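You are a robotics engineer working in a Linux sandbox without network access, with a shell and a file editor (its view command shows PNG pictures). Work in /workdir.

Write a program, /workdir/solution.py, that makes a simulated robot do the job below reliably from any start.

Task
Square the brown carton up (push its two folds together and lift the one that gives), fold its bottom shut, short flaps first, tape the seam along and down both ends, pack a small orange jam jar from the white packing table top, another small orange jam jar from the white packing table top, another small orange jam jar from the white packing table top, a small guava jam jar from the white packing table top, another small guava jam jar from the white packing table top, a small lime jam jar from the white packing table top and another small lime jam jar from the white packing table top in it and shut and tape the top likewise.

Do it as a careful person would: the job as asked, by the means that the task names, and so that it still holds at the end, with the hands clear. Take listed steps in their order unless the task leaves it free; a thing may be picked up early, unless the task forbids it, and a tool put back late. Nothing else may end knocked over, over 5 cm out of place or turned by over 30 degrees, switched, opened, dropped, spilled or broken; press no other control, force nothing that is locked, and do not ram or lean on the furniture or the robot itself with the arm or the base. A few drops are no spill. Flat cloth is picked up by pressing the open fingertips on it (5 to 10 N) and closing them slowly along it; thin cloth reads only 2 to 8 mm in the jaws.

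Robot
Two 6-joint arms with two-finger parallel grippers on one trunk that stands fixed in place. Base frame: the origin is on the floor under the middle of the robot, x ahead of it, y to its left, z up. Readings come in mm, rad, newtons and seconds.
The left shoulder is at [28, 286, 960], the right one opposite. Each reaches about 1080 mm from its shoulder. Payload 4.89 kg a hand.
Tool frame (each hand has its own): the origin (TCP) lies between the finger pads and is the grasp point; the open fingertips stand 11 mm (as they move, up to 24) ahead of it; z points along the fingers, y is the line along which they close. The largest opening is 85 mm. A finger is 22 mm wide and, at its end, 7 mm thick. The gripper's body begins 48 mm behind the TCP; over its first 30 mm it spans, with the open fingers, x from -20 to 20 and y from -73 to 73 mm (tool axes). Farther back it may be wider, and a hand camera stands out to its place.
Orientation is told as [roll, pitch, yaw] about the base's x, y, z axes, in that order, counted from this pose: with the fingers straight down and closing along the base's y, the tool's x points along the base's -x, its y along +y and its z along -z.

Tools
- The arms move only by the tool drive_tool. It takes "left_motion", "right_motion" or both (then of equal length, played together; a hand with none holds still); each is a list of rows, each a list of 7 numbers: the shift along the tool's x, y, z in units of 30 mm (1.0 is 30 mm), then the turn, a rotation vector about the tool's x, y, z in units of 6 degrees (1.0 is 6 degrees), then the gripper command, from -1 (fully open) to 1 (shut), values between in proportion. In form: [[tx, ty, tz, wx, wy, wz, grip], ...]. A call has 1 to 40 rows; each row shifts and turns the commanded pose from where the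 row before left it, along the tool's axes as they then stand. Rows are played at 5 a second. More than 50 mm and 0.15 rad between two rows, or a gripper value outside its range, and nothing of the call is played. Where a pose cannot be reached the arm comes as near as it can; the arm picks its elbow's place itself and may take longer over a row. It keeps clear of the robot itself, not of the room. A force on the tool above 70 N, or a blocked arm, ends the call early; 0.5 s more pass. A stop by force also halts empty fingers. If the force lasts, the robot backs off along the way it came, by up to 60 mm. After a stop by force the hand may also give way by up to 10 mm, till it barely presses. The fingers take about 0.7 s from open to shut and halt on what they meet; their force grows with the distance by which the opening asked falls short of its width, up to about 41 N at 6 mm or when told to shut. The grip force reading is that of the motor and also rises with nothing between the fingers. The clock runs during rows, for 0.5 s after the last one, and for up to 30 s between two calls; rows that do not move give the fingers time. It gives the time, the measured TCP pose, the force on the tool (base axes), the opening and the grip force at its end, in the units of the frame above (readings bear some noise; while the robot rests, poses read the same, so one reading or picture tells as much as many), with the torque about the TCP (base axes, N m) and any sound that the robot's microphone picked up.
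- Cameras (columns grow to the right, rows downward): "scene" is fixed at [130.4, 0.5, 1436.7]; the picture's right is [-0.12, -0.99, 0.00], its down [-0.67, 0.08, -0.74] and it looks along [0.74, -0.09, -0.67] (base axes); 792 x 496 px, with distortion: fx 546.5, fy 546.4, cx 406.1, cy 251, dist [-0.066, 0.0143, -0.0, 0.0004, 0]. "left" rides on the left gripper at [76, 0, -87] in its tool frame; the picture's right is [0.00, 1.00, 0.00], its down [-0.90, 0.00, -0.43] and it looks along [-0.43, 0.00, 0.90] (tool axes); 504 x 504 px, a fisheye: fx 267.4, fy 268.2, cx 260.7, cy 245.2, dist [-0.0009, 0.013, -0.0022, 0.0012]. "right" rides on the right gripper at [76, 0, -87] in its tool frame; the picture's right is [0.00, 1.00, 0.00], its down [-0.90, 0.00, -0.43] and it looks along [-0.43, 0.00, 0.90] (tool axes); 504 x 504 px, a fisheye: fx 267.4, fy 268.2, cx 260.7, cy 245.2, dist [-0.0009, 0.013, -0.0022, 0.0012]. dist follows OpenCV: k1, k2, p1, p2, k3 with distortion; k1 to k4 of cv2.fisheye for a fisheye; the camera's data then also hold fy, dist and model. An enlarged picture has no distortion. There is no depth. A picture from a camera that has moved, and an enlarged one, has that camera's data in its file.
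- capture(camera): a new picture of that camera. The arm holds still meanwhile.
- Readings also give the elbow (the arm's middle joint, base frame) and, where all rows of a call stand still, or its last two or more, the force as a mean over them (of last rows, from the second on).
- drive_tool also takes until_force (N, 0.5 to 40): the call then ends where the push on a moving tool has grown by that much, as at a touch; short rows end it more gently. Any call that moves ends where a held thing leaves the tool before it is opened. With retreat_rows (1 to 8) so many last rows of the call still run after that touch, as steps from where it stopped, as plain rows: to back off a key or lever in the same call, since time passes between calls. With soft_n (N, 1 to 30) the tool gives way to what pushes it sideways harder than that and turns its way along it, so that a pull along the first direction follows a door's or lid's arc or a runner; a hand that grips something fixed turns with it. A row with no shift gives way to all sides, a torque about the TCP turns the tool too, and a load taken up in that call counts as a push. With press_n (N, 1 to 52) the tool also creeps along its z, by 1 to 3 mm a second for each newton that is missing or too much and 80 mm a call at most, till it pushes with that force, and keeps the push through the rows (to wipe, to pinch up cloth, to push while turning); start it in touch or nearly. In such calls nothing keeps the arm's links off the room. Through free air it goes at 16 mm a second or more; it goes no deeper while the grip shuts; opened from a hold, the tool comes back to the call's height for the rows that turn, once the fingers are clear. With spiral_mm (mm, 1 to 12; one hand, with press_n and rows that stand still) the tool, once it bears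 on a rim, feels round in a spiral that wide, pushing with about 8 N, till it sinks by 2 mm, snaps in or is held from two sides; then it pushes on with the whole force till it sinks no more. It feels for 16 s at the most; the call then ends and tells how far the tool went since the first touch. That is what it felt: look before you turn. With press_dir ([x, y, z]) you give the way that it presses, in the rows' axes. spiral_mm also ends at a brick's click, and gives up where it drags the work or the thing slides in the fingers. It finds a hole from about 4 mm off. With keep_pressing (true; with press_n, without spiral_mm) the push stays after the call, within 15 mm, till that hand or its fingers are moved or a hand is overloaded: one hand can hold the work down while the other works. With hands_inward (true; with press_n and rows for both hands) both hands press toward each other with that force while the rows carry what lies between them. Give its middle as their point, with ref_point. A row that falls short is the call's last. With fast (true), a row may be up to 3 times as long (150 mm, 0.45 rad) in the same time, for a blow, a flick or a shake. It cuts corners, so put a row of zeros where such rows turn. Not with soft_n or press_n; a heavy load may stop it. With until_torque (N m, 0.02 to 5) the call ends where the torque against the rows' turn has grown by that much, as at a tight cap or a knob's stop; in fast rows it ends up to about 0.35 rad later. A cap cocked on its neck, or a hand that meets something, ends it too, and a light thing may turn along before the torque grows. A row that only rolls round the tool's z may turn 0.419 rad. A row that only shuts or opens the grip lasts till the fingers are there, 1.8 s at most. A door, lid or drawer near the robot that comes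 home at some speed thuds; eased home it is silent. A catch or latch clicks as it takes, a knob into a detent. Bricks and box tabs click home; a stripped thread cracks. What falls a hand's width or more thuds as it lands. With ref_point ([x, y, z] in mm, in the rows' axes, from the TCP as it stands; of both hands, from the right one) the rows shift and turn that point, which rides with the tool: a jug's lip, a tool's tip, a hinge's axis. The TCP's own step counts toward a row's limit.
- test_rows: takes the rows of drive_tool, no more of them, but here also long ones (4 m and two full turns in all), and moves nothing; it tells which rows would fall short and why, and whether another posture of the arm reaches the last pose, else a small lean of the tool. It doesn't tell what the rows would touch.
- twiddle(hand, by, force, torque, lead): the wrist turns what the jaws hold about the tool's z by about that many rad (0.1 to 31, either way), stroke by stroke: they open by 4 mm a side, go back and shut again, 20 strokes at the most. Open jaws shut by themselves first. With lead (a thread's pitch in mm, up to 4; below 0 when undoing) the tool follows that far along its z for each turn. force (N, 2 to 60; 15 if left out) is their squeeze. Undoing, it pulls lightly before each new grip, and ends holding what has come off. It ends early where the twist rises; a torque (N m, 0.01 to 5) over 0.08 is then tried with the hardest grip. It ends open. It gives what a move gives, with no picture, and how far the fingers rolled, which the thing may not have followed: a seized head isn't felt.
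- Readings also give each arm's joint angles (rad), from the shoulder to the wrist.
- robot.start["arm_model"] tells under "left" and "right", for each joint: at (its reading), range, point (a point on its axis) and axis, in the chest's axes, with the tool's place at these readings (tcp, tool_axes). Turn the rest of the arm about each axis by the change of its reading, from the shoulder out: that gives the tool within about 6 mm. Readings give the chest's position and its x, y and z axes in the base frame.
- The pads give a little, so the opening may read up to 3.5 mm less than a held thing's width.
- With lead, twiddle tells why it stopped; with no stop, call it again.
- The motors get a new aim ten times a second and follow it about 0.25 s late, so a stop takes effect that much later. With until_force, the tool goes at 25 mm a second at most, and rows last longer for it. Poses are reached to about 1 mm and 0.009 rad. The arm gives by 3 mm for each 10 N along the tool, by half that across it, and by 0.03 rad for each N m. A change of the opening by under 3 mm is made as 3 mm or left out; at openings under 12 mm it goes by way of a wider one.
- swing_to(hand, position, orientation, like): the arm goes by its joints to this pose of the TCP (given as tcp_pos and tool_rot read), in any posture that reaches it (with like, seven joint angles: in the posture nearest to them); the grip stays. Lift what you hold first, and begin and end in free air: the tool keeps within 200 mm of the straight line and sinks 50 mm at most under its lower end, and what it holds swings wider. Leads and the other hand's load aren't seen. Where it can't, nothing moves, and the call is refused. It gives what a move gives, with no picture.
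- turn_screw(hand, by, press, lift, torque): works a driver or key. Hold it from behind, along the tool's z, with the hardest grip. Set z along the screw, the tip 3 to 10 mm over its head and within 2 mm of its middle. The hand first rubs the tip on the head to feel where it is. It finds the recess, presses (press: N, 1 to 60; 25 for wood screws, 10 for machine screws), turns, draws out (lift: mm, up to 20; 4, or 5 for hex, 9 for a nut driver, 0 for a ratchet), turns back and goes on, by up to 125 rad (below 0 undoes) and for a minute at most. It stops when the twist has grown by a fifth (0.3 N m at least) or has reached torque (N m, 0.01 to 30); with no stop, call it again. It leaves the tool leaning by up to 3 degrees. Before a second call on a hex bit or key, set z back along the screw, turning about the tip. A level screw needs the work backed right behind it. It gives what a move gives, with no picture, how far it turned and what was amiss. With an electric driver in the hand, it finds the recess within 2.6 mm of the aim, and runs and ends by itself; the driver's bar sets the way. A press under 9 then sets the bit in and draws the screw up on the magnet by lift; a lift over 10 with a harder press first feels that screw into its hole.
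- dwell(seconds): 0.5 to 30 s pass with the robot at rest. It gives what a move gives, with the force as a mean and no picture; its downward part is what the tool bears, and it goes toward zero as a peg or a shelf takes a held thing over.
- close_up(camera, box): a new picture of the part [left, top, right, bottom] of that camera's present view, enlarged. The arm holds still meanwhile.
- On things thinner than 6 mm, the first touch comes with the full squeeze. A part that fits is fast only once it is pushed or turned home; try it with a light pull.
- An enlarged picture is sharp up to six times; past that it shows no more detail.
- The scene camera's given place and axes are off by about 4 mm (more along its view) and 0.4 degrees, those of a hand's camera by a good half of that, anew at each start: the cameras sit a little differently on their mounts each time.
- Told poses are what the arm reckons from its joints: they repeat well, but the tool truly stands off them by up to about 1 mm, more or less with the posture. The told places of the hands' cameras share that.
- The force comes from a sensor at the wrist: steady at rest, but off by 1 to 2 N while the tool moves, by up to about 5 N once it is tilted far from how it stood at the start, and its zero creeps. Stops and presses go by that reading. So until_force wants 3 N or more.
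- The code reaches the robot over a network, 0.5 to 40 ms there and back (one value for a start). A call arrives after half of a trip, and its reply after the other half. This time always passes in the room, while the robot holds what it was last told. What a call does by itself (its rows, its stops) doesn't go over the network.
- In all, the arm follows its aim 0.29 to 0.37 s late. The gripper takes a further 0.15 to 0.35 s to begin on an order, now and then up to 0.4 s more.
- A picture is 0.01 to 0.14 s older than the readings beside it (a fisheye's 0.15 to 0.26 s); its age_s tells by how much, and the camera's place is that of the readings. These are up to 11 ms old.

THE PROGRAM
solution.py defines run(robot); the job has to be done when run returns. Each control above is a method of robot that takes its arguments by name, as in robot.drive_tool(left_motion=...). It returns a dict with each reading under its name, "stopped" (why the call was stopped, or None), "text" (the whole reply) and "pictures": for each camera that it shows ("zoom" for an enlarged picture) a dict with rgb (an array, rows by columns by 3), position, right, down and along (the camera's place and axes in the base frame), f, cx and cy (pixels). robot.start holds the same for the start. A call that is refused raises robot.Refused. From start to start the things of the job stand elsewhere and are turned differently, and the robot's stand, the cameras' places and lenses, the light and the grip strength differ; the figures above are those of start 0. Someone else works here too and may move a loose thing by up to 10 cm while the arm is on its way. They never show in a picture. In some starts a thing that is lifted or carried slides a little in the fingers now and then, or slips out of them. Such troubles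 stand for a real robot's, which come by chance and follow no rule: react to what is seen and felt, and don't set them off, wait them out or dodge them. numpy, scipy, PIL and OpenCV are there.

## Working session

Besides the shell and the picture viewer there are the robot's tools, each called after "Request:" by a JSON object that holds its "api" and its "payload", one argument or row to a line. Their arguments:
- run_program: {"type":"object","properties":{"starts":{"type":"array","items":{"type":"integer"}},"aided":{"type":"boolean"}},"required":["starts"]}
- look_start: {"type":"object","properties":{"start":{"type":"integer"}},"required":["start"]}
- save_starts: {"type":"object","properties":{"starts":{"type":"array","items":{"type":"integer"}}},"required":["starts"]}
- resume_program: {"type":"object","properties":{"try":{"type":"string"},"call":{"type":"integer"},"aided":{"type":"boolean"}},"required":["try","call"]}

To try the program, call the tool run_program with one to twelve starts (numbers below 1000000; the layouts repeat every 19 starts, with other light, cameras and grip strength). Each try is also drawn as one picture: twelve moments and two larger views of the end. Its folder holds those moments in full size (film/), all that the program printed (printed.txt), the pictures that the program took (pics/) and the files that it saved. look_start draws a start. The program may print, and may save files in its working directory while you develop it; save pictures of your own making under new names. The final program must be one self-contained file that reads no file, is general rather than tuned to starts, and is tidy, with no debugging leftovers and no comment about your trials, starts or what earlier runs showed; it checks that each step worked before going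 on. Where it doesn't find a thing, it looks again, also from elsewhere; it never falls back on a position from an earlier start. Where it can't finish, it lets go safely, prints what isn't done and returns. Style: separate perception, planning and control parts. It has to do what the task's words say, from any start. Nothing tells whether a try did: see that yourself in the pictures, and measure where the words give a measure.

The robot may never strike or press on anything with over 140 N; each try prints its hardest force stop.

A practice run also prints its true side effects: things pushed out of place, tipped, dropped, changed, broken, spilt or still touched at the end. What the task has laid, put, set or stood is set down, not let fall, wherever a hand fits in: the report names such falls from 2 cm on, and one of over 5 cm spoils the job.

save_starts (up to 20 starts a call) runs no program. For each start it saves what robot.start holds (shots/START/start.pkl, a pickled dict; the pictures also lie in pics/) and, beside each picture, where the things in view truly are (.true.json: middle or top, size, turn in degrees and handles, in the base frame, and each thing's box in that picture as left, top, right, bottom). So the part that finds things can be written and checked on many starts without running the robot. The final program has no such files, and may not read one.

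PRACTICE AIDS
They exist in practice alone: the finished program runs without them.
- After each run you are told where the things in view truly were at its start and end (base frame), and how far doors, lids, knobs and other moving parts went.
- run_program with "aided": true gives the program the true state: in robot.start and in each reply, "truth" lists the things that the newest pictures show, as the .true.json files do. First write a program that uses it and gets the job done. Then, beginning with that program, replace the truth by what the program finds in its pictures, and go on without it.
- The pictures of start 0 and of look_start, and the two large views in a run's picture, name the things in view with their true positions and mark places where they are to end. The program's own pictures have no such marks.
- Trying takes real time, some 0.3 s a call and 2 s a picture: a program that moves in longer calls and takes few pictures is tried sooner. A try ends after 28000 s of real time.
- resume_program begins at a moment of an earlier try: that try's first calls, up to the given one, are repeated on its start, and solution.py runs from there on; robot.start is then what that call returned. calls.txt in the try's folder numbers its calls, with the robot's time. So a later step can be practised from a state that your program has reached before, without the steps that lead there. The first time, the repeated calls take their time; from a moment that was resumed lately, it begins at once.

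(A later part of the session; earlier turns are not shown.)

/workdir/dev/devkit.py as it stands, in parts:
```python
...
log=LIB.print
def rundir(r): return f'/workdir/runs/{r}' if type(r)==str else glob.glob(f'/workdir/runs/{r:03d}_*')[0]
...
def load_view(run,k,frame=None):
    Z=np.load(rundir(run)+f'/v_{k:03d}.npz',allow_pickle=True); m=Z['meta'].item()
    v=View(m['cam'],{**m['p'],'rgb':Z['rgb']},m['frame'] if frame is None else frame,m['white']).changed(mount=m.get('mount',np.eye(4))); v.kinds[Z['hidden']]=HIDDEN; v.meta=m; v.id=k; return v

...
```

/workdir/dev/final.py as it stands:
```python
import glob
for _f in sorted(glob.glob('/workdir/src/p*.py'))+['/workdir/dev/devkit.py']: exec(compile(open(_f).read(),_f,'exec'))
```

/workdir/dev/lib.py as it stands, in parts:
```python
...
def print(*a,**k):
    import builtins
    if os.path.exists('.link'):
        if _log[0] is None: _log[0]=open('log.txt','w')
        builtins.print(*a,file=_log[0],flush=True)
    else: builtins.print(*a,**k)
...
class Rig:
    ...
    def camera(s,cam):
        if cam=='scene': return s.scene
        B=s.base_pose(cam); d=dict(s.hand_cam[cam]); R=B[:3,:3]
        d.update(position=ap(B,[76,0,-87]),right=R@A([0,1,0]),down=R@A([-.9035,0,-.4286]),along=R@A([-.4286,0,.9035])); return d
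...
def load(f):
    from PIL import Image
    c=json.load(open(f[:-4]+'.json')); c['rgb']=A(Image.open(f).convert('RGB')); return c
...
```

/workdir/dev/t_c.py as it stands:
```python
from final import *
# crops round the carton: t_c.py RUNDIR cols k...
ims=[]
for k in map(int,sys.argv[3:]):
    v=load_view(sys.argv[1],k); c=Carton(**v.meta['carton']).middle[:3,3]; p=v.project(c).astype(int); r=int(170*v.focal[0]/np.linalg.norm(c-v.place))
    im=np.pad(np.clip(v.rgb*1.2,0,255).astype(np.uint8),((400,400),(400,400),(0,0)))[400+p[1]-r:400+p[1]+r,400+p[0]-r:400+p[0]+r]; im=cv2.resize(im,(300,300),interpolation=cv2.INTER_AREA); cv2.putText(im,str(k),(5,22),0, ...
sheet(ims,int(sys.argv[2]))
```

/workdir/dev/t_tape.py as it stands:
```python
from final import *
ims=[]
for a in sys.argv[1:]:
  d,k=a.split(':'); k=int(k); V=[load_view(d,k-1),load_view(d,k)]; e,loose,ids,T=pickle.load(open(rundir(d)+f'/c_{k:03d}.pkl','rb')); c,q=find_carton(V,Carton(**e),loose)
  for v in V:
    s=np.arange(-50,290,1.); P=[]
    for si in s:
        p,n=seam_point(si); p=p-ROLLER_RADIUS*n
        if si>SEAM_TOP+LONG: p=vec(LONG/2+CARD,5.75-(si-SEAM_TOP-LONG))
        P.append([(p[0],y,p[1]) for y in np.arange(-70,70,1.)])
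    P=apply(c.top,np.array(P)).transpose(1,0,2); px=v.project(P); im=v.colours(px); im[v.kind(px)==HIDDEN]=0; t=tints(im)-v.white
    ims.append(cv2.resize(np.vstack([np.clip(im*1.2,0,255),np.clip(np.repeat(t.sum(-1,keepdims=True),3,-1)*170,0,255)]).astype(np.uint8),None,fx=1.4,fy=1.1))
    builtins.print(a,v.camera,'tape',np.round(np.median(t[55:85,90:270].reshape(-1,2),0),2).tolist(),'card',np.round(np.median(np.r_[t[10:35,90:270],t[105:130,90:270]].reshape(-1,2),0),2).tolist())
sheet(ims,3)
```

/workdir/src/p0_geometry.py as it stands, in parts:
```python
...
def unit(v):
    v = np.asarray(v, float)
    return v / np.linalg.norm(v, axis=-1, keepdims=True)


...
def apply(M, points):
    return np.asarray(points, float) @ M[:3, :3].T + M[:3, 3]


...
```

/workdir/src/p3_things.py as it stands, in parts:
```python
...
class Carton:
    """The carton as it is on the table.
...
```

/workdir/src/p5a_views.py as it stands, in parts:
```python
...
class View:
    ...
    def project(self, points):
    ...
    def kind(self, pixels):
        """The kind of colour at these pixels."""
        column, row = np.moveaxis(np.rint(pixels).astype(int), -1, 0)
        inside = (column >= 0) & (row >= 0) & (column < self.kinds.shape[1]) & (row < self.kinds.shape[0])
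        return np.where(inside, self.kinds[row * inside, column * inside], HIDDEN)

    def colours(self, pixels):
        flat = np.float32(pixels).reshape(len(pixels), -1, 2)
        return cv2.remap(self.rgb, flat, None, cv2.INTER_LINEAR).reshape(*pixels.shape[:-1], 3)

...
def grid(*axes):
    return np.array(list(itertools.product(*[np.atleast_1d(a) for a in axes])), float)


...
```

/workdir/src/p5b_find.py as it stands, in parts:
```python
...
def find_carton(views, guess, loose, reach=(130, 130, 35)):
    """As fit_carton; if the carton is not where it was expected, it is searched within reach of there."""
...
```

View /workdir/view/m.png

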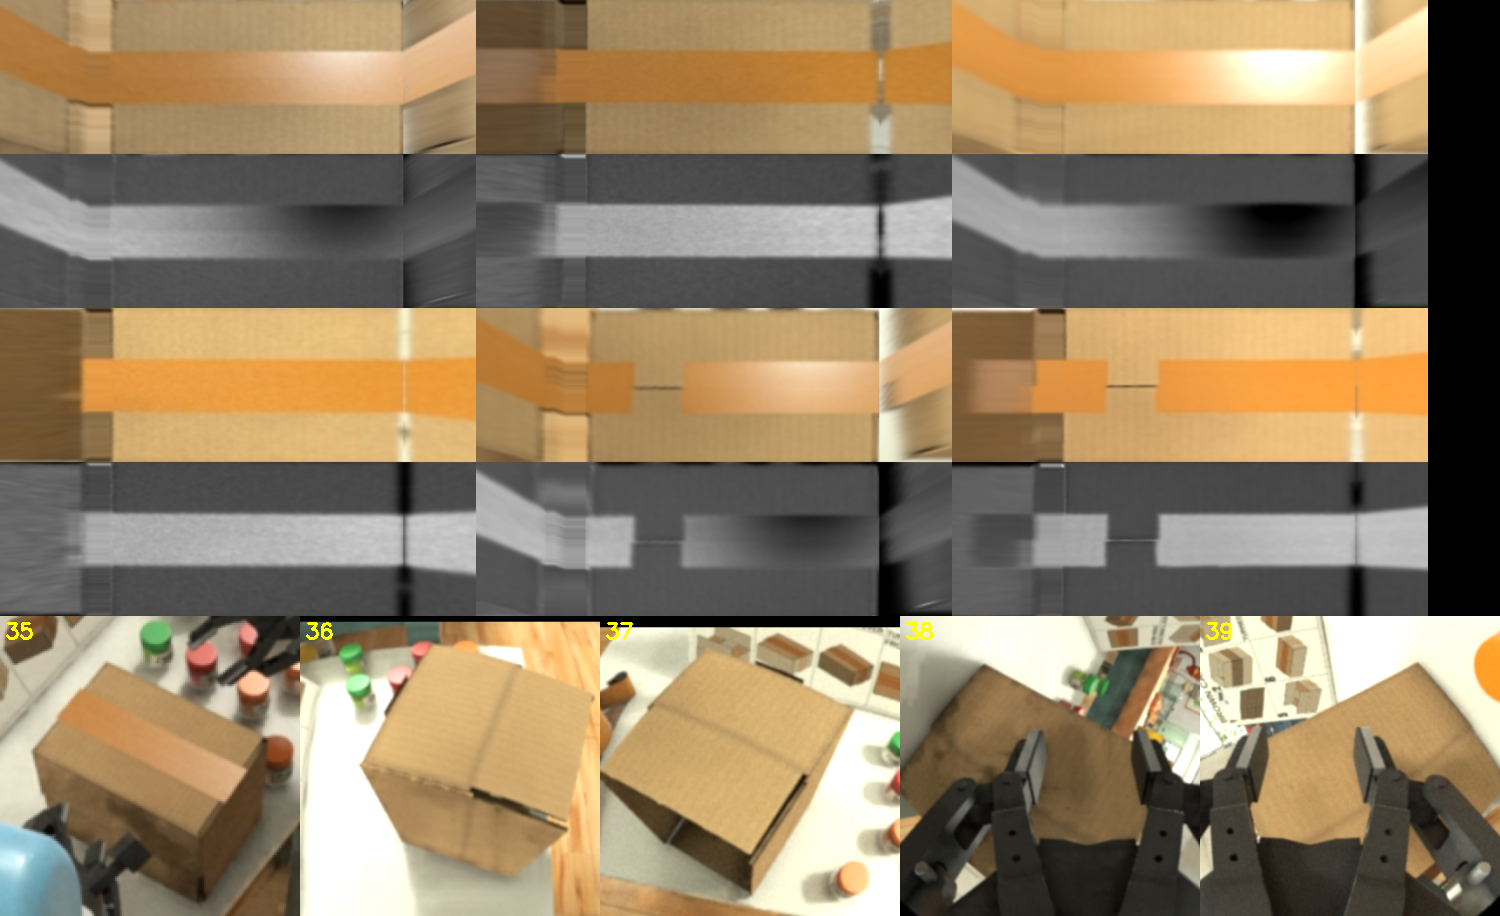

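```bash
cd /workdir/dev && export OMP_NUM_THREADS=1 OPENBLAS_NUM_THREADS=1
cat >> ../src/p5b_find.py <<'E'


def tape_contrast(views, top):
    """How much the seam stands out from the card beside it, along the top and down both ends; nan where none shows it."""
    spots = [(x, LID - HINGE, UP) for x in range(-96, 97, 12)]
    spots += [(end * OUTSIDE[0], z, vec(end, 0, 0)) for end in (-1, 1) for z in (-12, -22, -32)]
    contrast = np.full(len(spots), np.nan)
    for view, (i, (x, z, normal)) in itertools.product(views, enumerate(spots)):
        points = apply(top, grid(x, (-44, -36, -14, -8, 8, 14, 36, 44), z))
        pixels = view.project(points)
        if unit(view.place - points[3]) @ top[:3, :3] @ normal > 0.2 and (view.kind(pixels) != HIDDEN).all():
            shades = np.log(view.colours(pixels) + 4).reshape(4, 2, 3).mean(1)
            contrast[i] = np.fmax(contrast[i], np.linalg.norm(shades[[1, 2]] - shades[[0, 3]], axis=1).min())
    return contrast
E
cat > t_tape2.py <<'E'
from final import *
for a in sys.argv[1:]:
  d,k=a.split(':'); k=int(k); e,loose,ids,T=pickle.load(open(rundir(d)+f'/c_{k:03d}.pkl','rb')); V=[load_view(d,i) for i in ids]; c,q=find_carton(V,Carton(**e),loose)
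  for W in [[v] for v in V]: builtins.print(a,W[0].camera[0],' '.join('--' if np.isnan(x) else f'{x*100:2.0f}' for x in tape_contrast(W,c.top)))
E
python t_tape2.py 048_start11:32 048_start5:32 043_start12:28
```

```text
048_start11:32 l 51 50 47 44 37 30 22 15 11 17 20 30 32 36 39 27 26 -- -- -- -- -- --
048_start11:32 r 47 48 48 45 43 46 48 52 55 55 58 58 66 63 65 67 74 53 67 71 -- -- --
048_start5:32 l 45 41 38 31 24 15 14 19 31 45 56 64 69 67 61 47 34 -- -- -- -- -- --
048_start5:32 r 50 48 48 53 53 51 56 55 58 57 60 62 64 69 67 73 70  9  3  2 -- -- --
043_start12:28 l 54 53 33  1  1  5 16 12 11 23 30 33 39 35 34 25 15 -- -- -- -- -- --
043_start12:28 r 47 49  9  2  1 13 51 49 51 51 55 59 61 64 64 67 71 65 68 55 -- -- --
```

```bash
cd /workdir && wc -l src/*.py dev/*.py | tail -60
```

```text
   111 src/p0_geometry.py
   113 src/p1_model.py
   144 src/p2_room.py
   136 src/p3_things.py
   384 src/p4_plans.py
   123 src/p4b_layout.py
   265 src/p5a_views.py
   258 src/p5b_find.py
   114 src/p5c_scene.py
   123 src/p6_control.py
    81 src/p6b_mover.py
   352 src/p7_job.py
    13 dev/chk.py
   177 dev/devkit.py
     5 dev/ed.py
     2 dev/final.py
    58 dev/kin.py
    24 dev/layouts.py
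   194 dev/lib.py
    11 dev/ov.py
    16 dev/rect.py
   138 dev/steps.py
    14 dev/t_aside.py
     7 dev/t_c.py
    23 dev/t_cal.py
    13 dev/t_cart.py
    29 dev/t_col.py
    42 dev/t_feas.py
    17 dev/t_feas2.py
    21 dev/t_hand.py
    12 dev/t_jar.py
    17 dev/t_jars.py
    18 dev/t_jars2.py
    18 dev/t_k.py
     9 dev/t_kinds.py
    12 dev/t_l.py
     7 dev/t_l2.py
     7 dev/t_l3.py
    20 dev/t_lay.py
    14 dev/t_leaf.py
     5 dev/t_m.py
     8 dev/t_model.py
    19 dev/t_mount.py
    18 dev/t_pick.py
    12 dev/t_prof.py
    27 dev/t_self.py
     7 dev/t_show.py
    24 dev/t_start.py
     9 dev/t_tab2.py
     9 dev/t_table.py
    14 dev/t_tape.py
     4 dev/t_tape2.py
     7 dev/t_v.py
    18 dev/tablefit.py
  3323 total
```

```bash
cd /workdir && cat src/p6_control.py src/p6b_mover.py
```

```text
# ----------------------------------------------------------------------------
# Control: rows for the two arms
# ----------------------------------------------------------------------------

class Stopped(Trouble):
    """A motion ended before its last row."""


class Hands:
    """Drives both arms; poses are given in the work frame."""

    RATE, LONGEST, WIDEST, MOST_ROWS = 5.0, 48.0, 0.145, 40

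    def __init__(self, robot):
        self.robot, self.reply, self.frame = robot, robot.start, np.eye(4)
        self.command = {h: self.measured(h) for h in HANDS}
        self.opening = dict.fromkeys(HANDS, 85.0)
        self.heard = ''

    def measured(self, hand):
        turned = Rotation.from_euler('xyz', self.reply[hand + '_tool_rot']).as_matrix()
        return pose(self.reply[hand + '_tcp_pos'], turned @ DOWN)

    def pose(self, hand):
        return inv(self.frame) @ self.measured(hand)

    def aim(self, hand):
        return inv(self.frame) @ self.command[hand]

    def force(self, hand):
        return self.frame[:3, :3].T @ self.reply[hand + '_contact_force']

    def gap(self, hand):
        return self.reply[hand + '_finger_gap']

    def chest(self):
        return inv(self.frame) @ pose(self.reply['chest position'], np.transpose(self.reply['chest axes']))

    def call(self, control, **arguments):
        reply = getattr(self.robot, control)(**arguments)
        if 'left_tcp_pos' in reply:
            self.reply = reply
        self.heard += ' '.join(line for line in reply['text'].splitlines() if line.startswith('heard'))
        return reply

    def settle(self, hands):
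        """In free air a hand stands where it was sent; if not, the account of its aim is set right."""
        for h in hands:
            if np.linalg.norm((self.measured(h) - self.command[h]) * (100, 100, 100, 1)) > 2.5:
                self.command[h] = self.measured(h)

    def grip(self, gaps, rows=1):
        self.opening.update(gaps)
        self.call('drive_tool', **{h + '_motion': [self.row(h, np.eye(4))] * rows for h in gaps})

    def row(self, hand, step):
        grip = float(np.clip(1 - 2 * self.opening[hand] / 85, -1, 1))
        return [*map(float, step[:3, 3] / 30), *map(float, np.degrees(rotvec(step[:3, :3])) / 6), grip]

    def length(self, a, b, speed, spin):
        """How many rows the step from pose a to pose b takes."""
        return max(np.linalg.norm(a[:3, 3] - b[:3, 3]) / min(speed / self.RATE, self.LONGEST),
                   np.linalg.norm(rotvec(a[:3, :3].T @ b[:3, :3])) / min(np.radians(spin) / self.RATE, self.WIDEST))

    def move(self, paths, speed=150.0, spin=40.0, rest=0, **options):
        """Go through the waypoints, all hands in step; tells whether a touch that was asked for ended it."""
        paths = {h: np.reshape(p, (-1, 4, 4)) for h, p in paths.items()}
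        rows = {h: [self.aim(h)] for h in paths}
        for i in range(max(map(len, paths.values()))):
            steps = {h: (rows[h][-1], p[min(i, len(p) - 1)]) for h, p in paths.items()}
            count = max(1, int(np.ceil(max(self.length(a, b, speed, spin) for a, b in steps.values()) - 1e-6)))
            for h, (a, b) in steps.items():
                rows[h] += [blend(a, b, (j + 1) / count) for j in range(count)]
        return self.drive({h: r + [r[-1]] * rest for h, r in rows.items()}, **options)

    def follow(self, paths, speed=240.0, spin=42.0):
        """Run along finely sampled paths in as few rows as the pace allows."""
        count = len(next(iter(paths.values())))
        at = np.cumsum([0] + [1e-6 + max(self.length(p[i], p[i + 1], speed, spin) for p in paths.values())
                              for i in range(count - 1)])
        marks = np.interp(np.linspace(0, at[-1], int(at[-1] / 0.97) + 2)[1:], at, np.arange(count))
        index = np.minimum(marks.astype(int), count - 2)
        self.move({h: [blend(p[i], p[i + 1], m - i) for i, m in zip(index, marks)] for h, p in paths.items()}, speed, spin, 2)

    def drive(self, poses, **options):
        count = len(next(iter(poses.values()))) - 1
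        for first in range(0, count, self.MOST_ROWS):
            last = min(first + self.MOST_ROWS, count)
            rows = {h + '_motion': [self.row(h, inv(p[i]) @ p[i + 1]) for i in range(first, last)] for h, p in poses.items()}
            reply = self.call('drive_tool', **rows, **options)
            if reply['stopped'] or 'out of reach' in reply['text']:
                self.command = {h: self.measured(h) for h in HANDS}
                if 'until_force' in options and 'as was asked' in (reply['stopped'] or ''):
                    for h, p in poses.items():
                        self.command[h] = self.frame @ self.nearest(p[first:last + 1], self.pose(h))
                    return True
                raise Stopped(reply['stopped'] or 'a pose was out of reach')
            self.command.update({h: self.frame @ p[last] for h, p in poses.items()})
        return False

    @staticmethod
    def nearest(poses, reached):
        """The pose on a path that lies nearest to the one reached."""
        line = [blend(a, b, s) for a, b in zip(poses, poses[1:]) for s in np.linspace(0, 1, 11)]
        return min(line, key=lambda M: np.linalg.norm((M - reached) * (60, 60, 60, 1)))

    def reaches(self, plan):
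        """Whether the robot itself finds the plan's poses in reach from here."""
        count = len(next(iter(plan.frames.values())))
        index = np.unique(np.linspace(0, count - 1, self.MOST_ROWS).round().astype(int))
        rows = {h + '_motion': [self.row(h, inv(a) @ b) for a, b in zip([self.aim(h), *p[index]], p[index])]
                for h, p in plan.frames.items()}
        return 'fall short' not in self.call('test_rows', **rows)['text']

    def play(self, plan, *names):
        """Play a plan's strokes of these names, or all after its start."""
        touched = False
        for name, paths, pace in plan.strokes[1:]:
            if name in names or not names:
                touched = self.move(paths, **pace)
        return touched


# ----------------------------------------------------------------------------
# Control: moving through free air
# ----------------------------------------------------------------------------

class Mover:
    """Chooses among a step's variants and brings the hands to their start."""

    LEAST = -8.0

    def __init__(self, hands, room):
        self.hands, self.room, self.held = hands, room, {}

    def joints(self, hand, at=None):
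        return self.room.arms[hand].joints([self.hands.aim(hand) if at is None else at])[0][0]

    def others(self):
        return {h: (self.joints(h), self.hands.gap(h)) for h in HANDS}

    def choose(self, plans, what, busy=False):
        """The best variant; a hand that has no part in it makes way, unless it is busy."""
        plan, margin = self.room.best(plans, others=self.others())
        if margin < self.room.AMPLE and not busy and len(plan.gaps) == 1:
            alone, free = self.room.best(plans)
            if free > margin + 1:
                self.make_way(OTHER[next(iter(alone.gaps))], alone)
                plan, margin = self.room.best(plans, others=self.others())
        if margin < self.LEAST:
            raise Trouble(f'there is no room to {what}')
        return plan

    def make_way(self, hand, plan=None):
        """Park a hand high up on its own side, clear of a plan of the other one."""
        arm = self.room.arms[hand]
        stands = [vec(a, 0.0, 1.7, 1.7, 1.57, self.joints(hand)[5] / 2) for a in (0.2, -0.1, -0.4, -0.7)]
        if plan is not None:
            stands.sort(key=lambda q: -min(self.room.margin(plan, others={hand: (q, 85)}), 40))
        self.travel({hand: arm.chain(np.array(stands))[0][0]})

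    def travel(self, poses, gaps=None):
        """Go to these poses through free air, and set the openings on the way; if stopped, go by another way."""
        gaps = gaps or {}
        widest = {h: max(self.hands.gap(h), gaps.get(h, 0)) for h in HANDS}
        for attempt in range(3):
            start, goal = {h: self.joints(h) for h in poses}, {h: self.joints(h, M) for h, M in poses.items()}
            path = self.room.route(start, goal, widest, self.held, self.others(), attempt)
            if path is None:
                break
            self.hands.opening.update(gaps)
            with contextlib.suppress(Stopped):
                self.hands.follow({h: [*self.room.arms[h].chain(q[:-1])[0], poses[h]] for h, q in path.items()})
                return self.hands.settle(poses)
        raise Stopped('there is no free way for the arms')

    def begin(self, plans, what, busy=False):
        """Bring the hands to the start of the best variant that is in reach, and return it."""
        plans = list(plans)
        for _ in range(min(len(plans), 4)):
            plan = self.choose(plans, what, busy)
            with contextlib.suppress(Stopped):
                self.travel(plan.start, {h: gap for h, gap in plan.gaps.items() if h not in self.held})
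                if self.hands.reaches(plan):
                    return plan
            plans.remove(plan)
        raise Trouble(f'the arms do not reach to {what}')

    def look(self, targets, roll=0, distance=340.0):
        """Bring these hands to where their cameras see these points, rolled by about that much from now."""
        poses, others = {}, {h: state for h, state in self.others().items() if h not in targets}
        for h, target in targets.items():
            plans = look_plans(h, target, self.room.arms[h].place, self.hands.aim(h) @ turn(rz(roll)), distance)
            for plan in plans:
                plan.held = self.held
            plan, margin = self.room.best(plans, others=others)
            if margin > 0:
                poses[h] = plan.start[h]
                others = {**others, h: (self.joints(h, poses[h]), 85)}
        if poses:
            with contextlib.suppress(Stopped):
                self.travel(poses)
```

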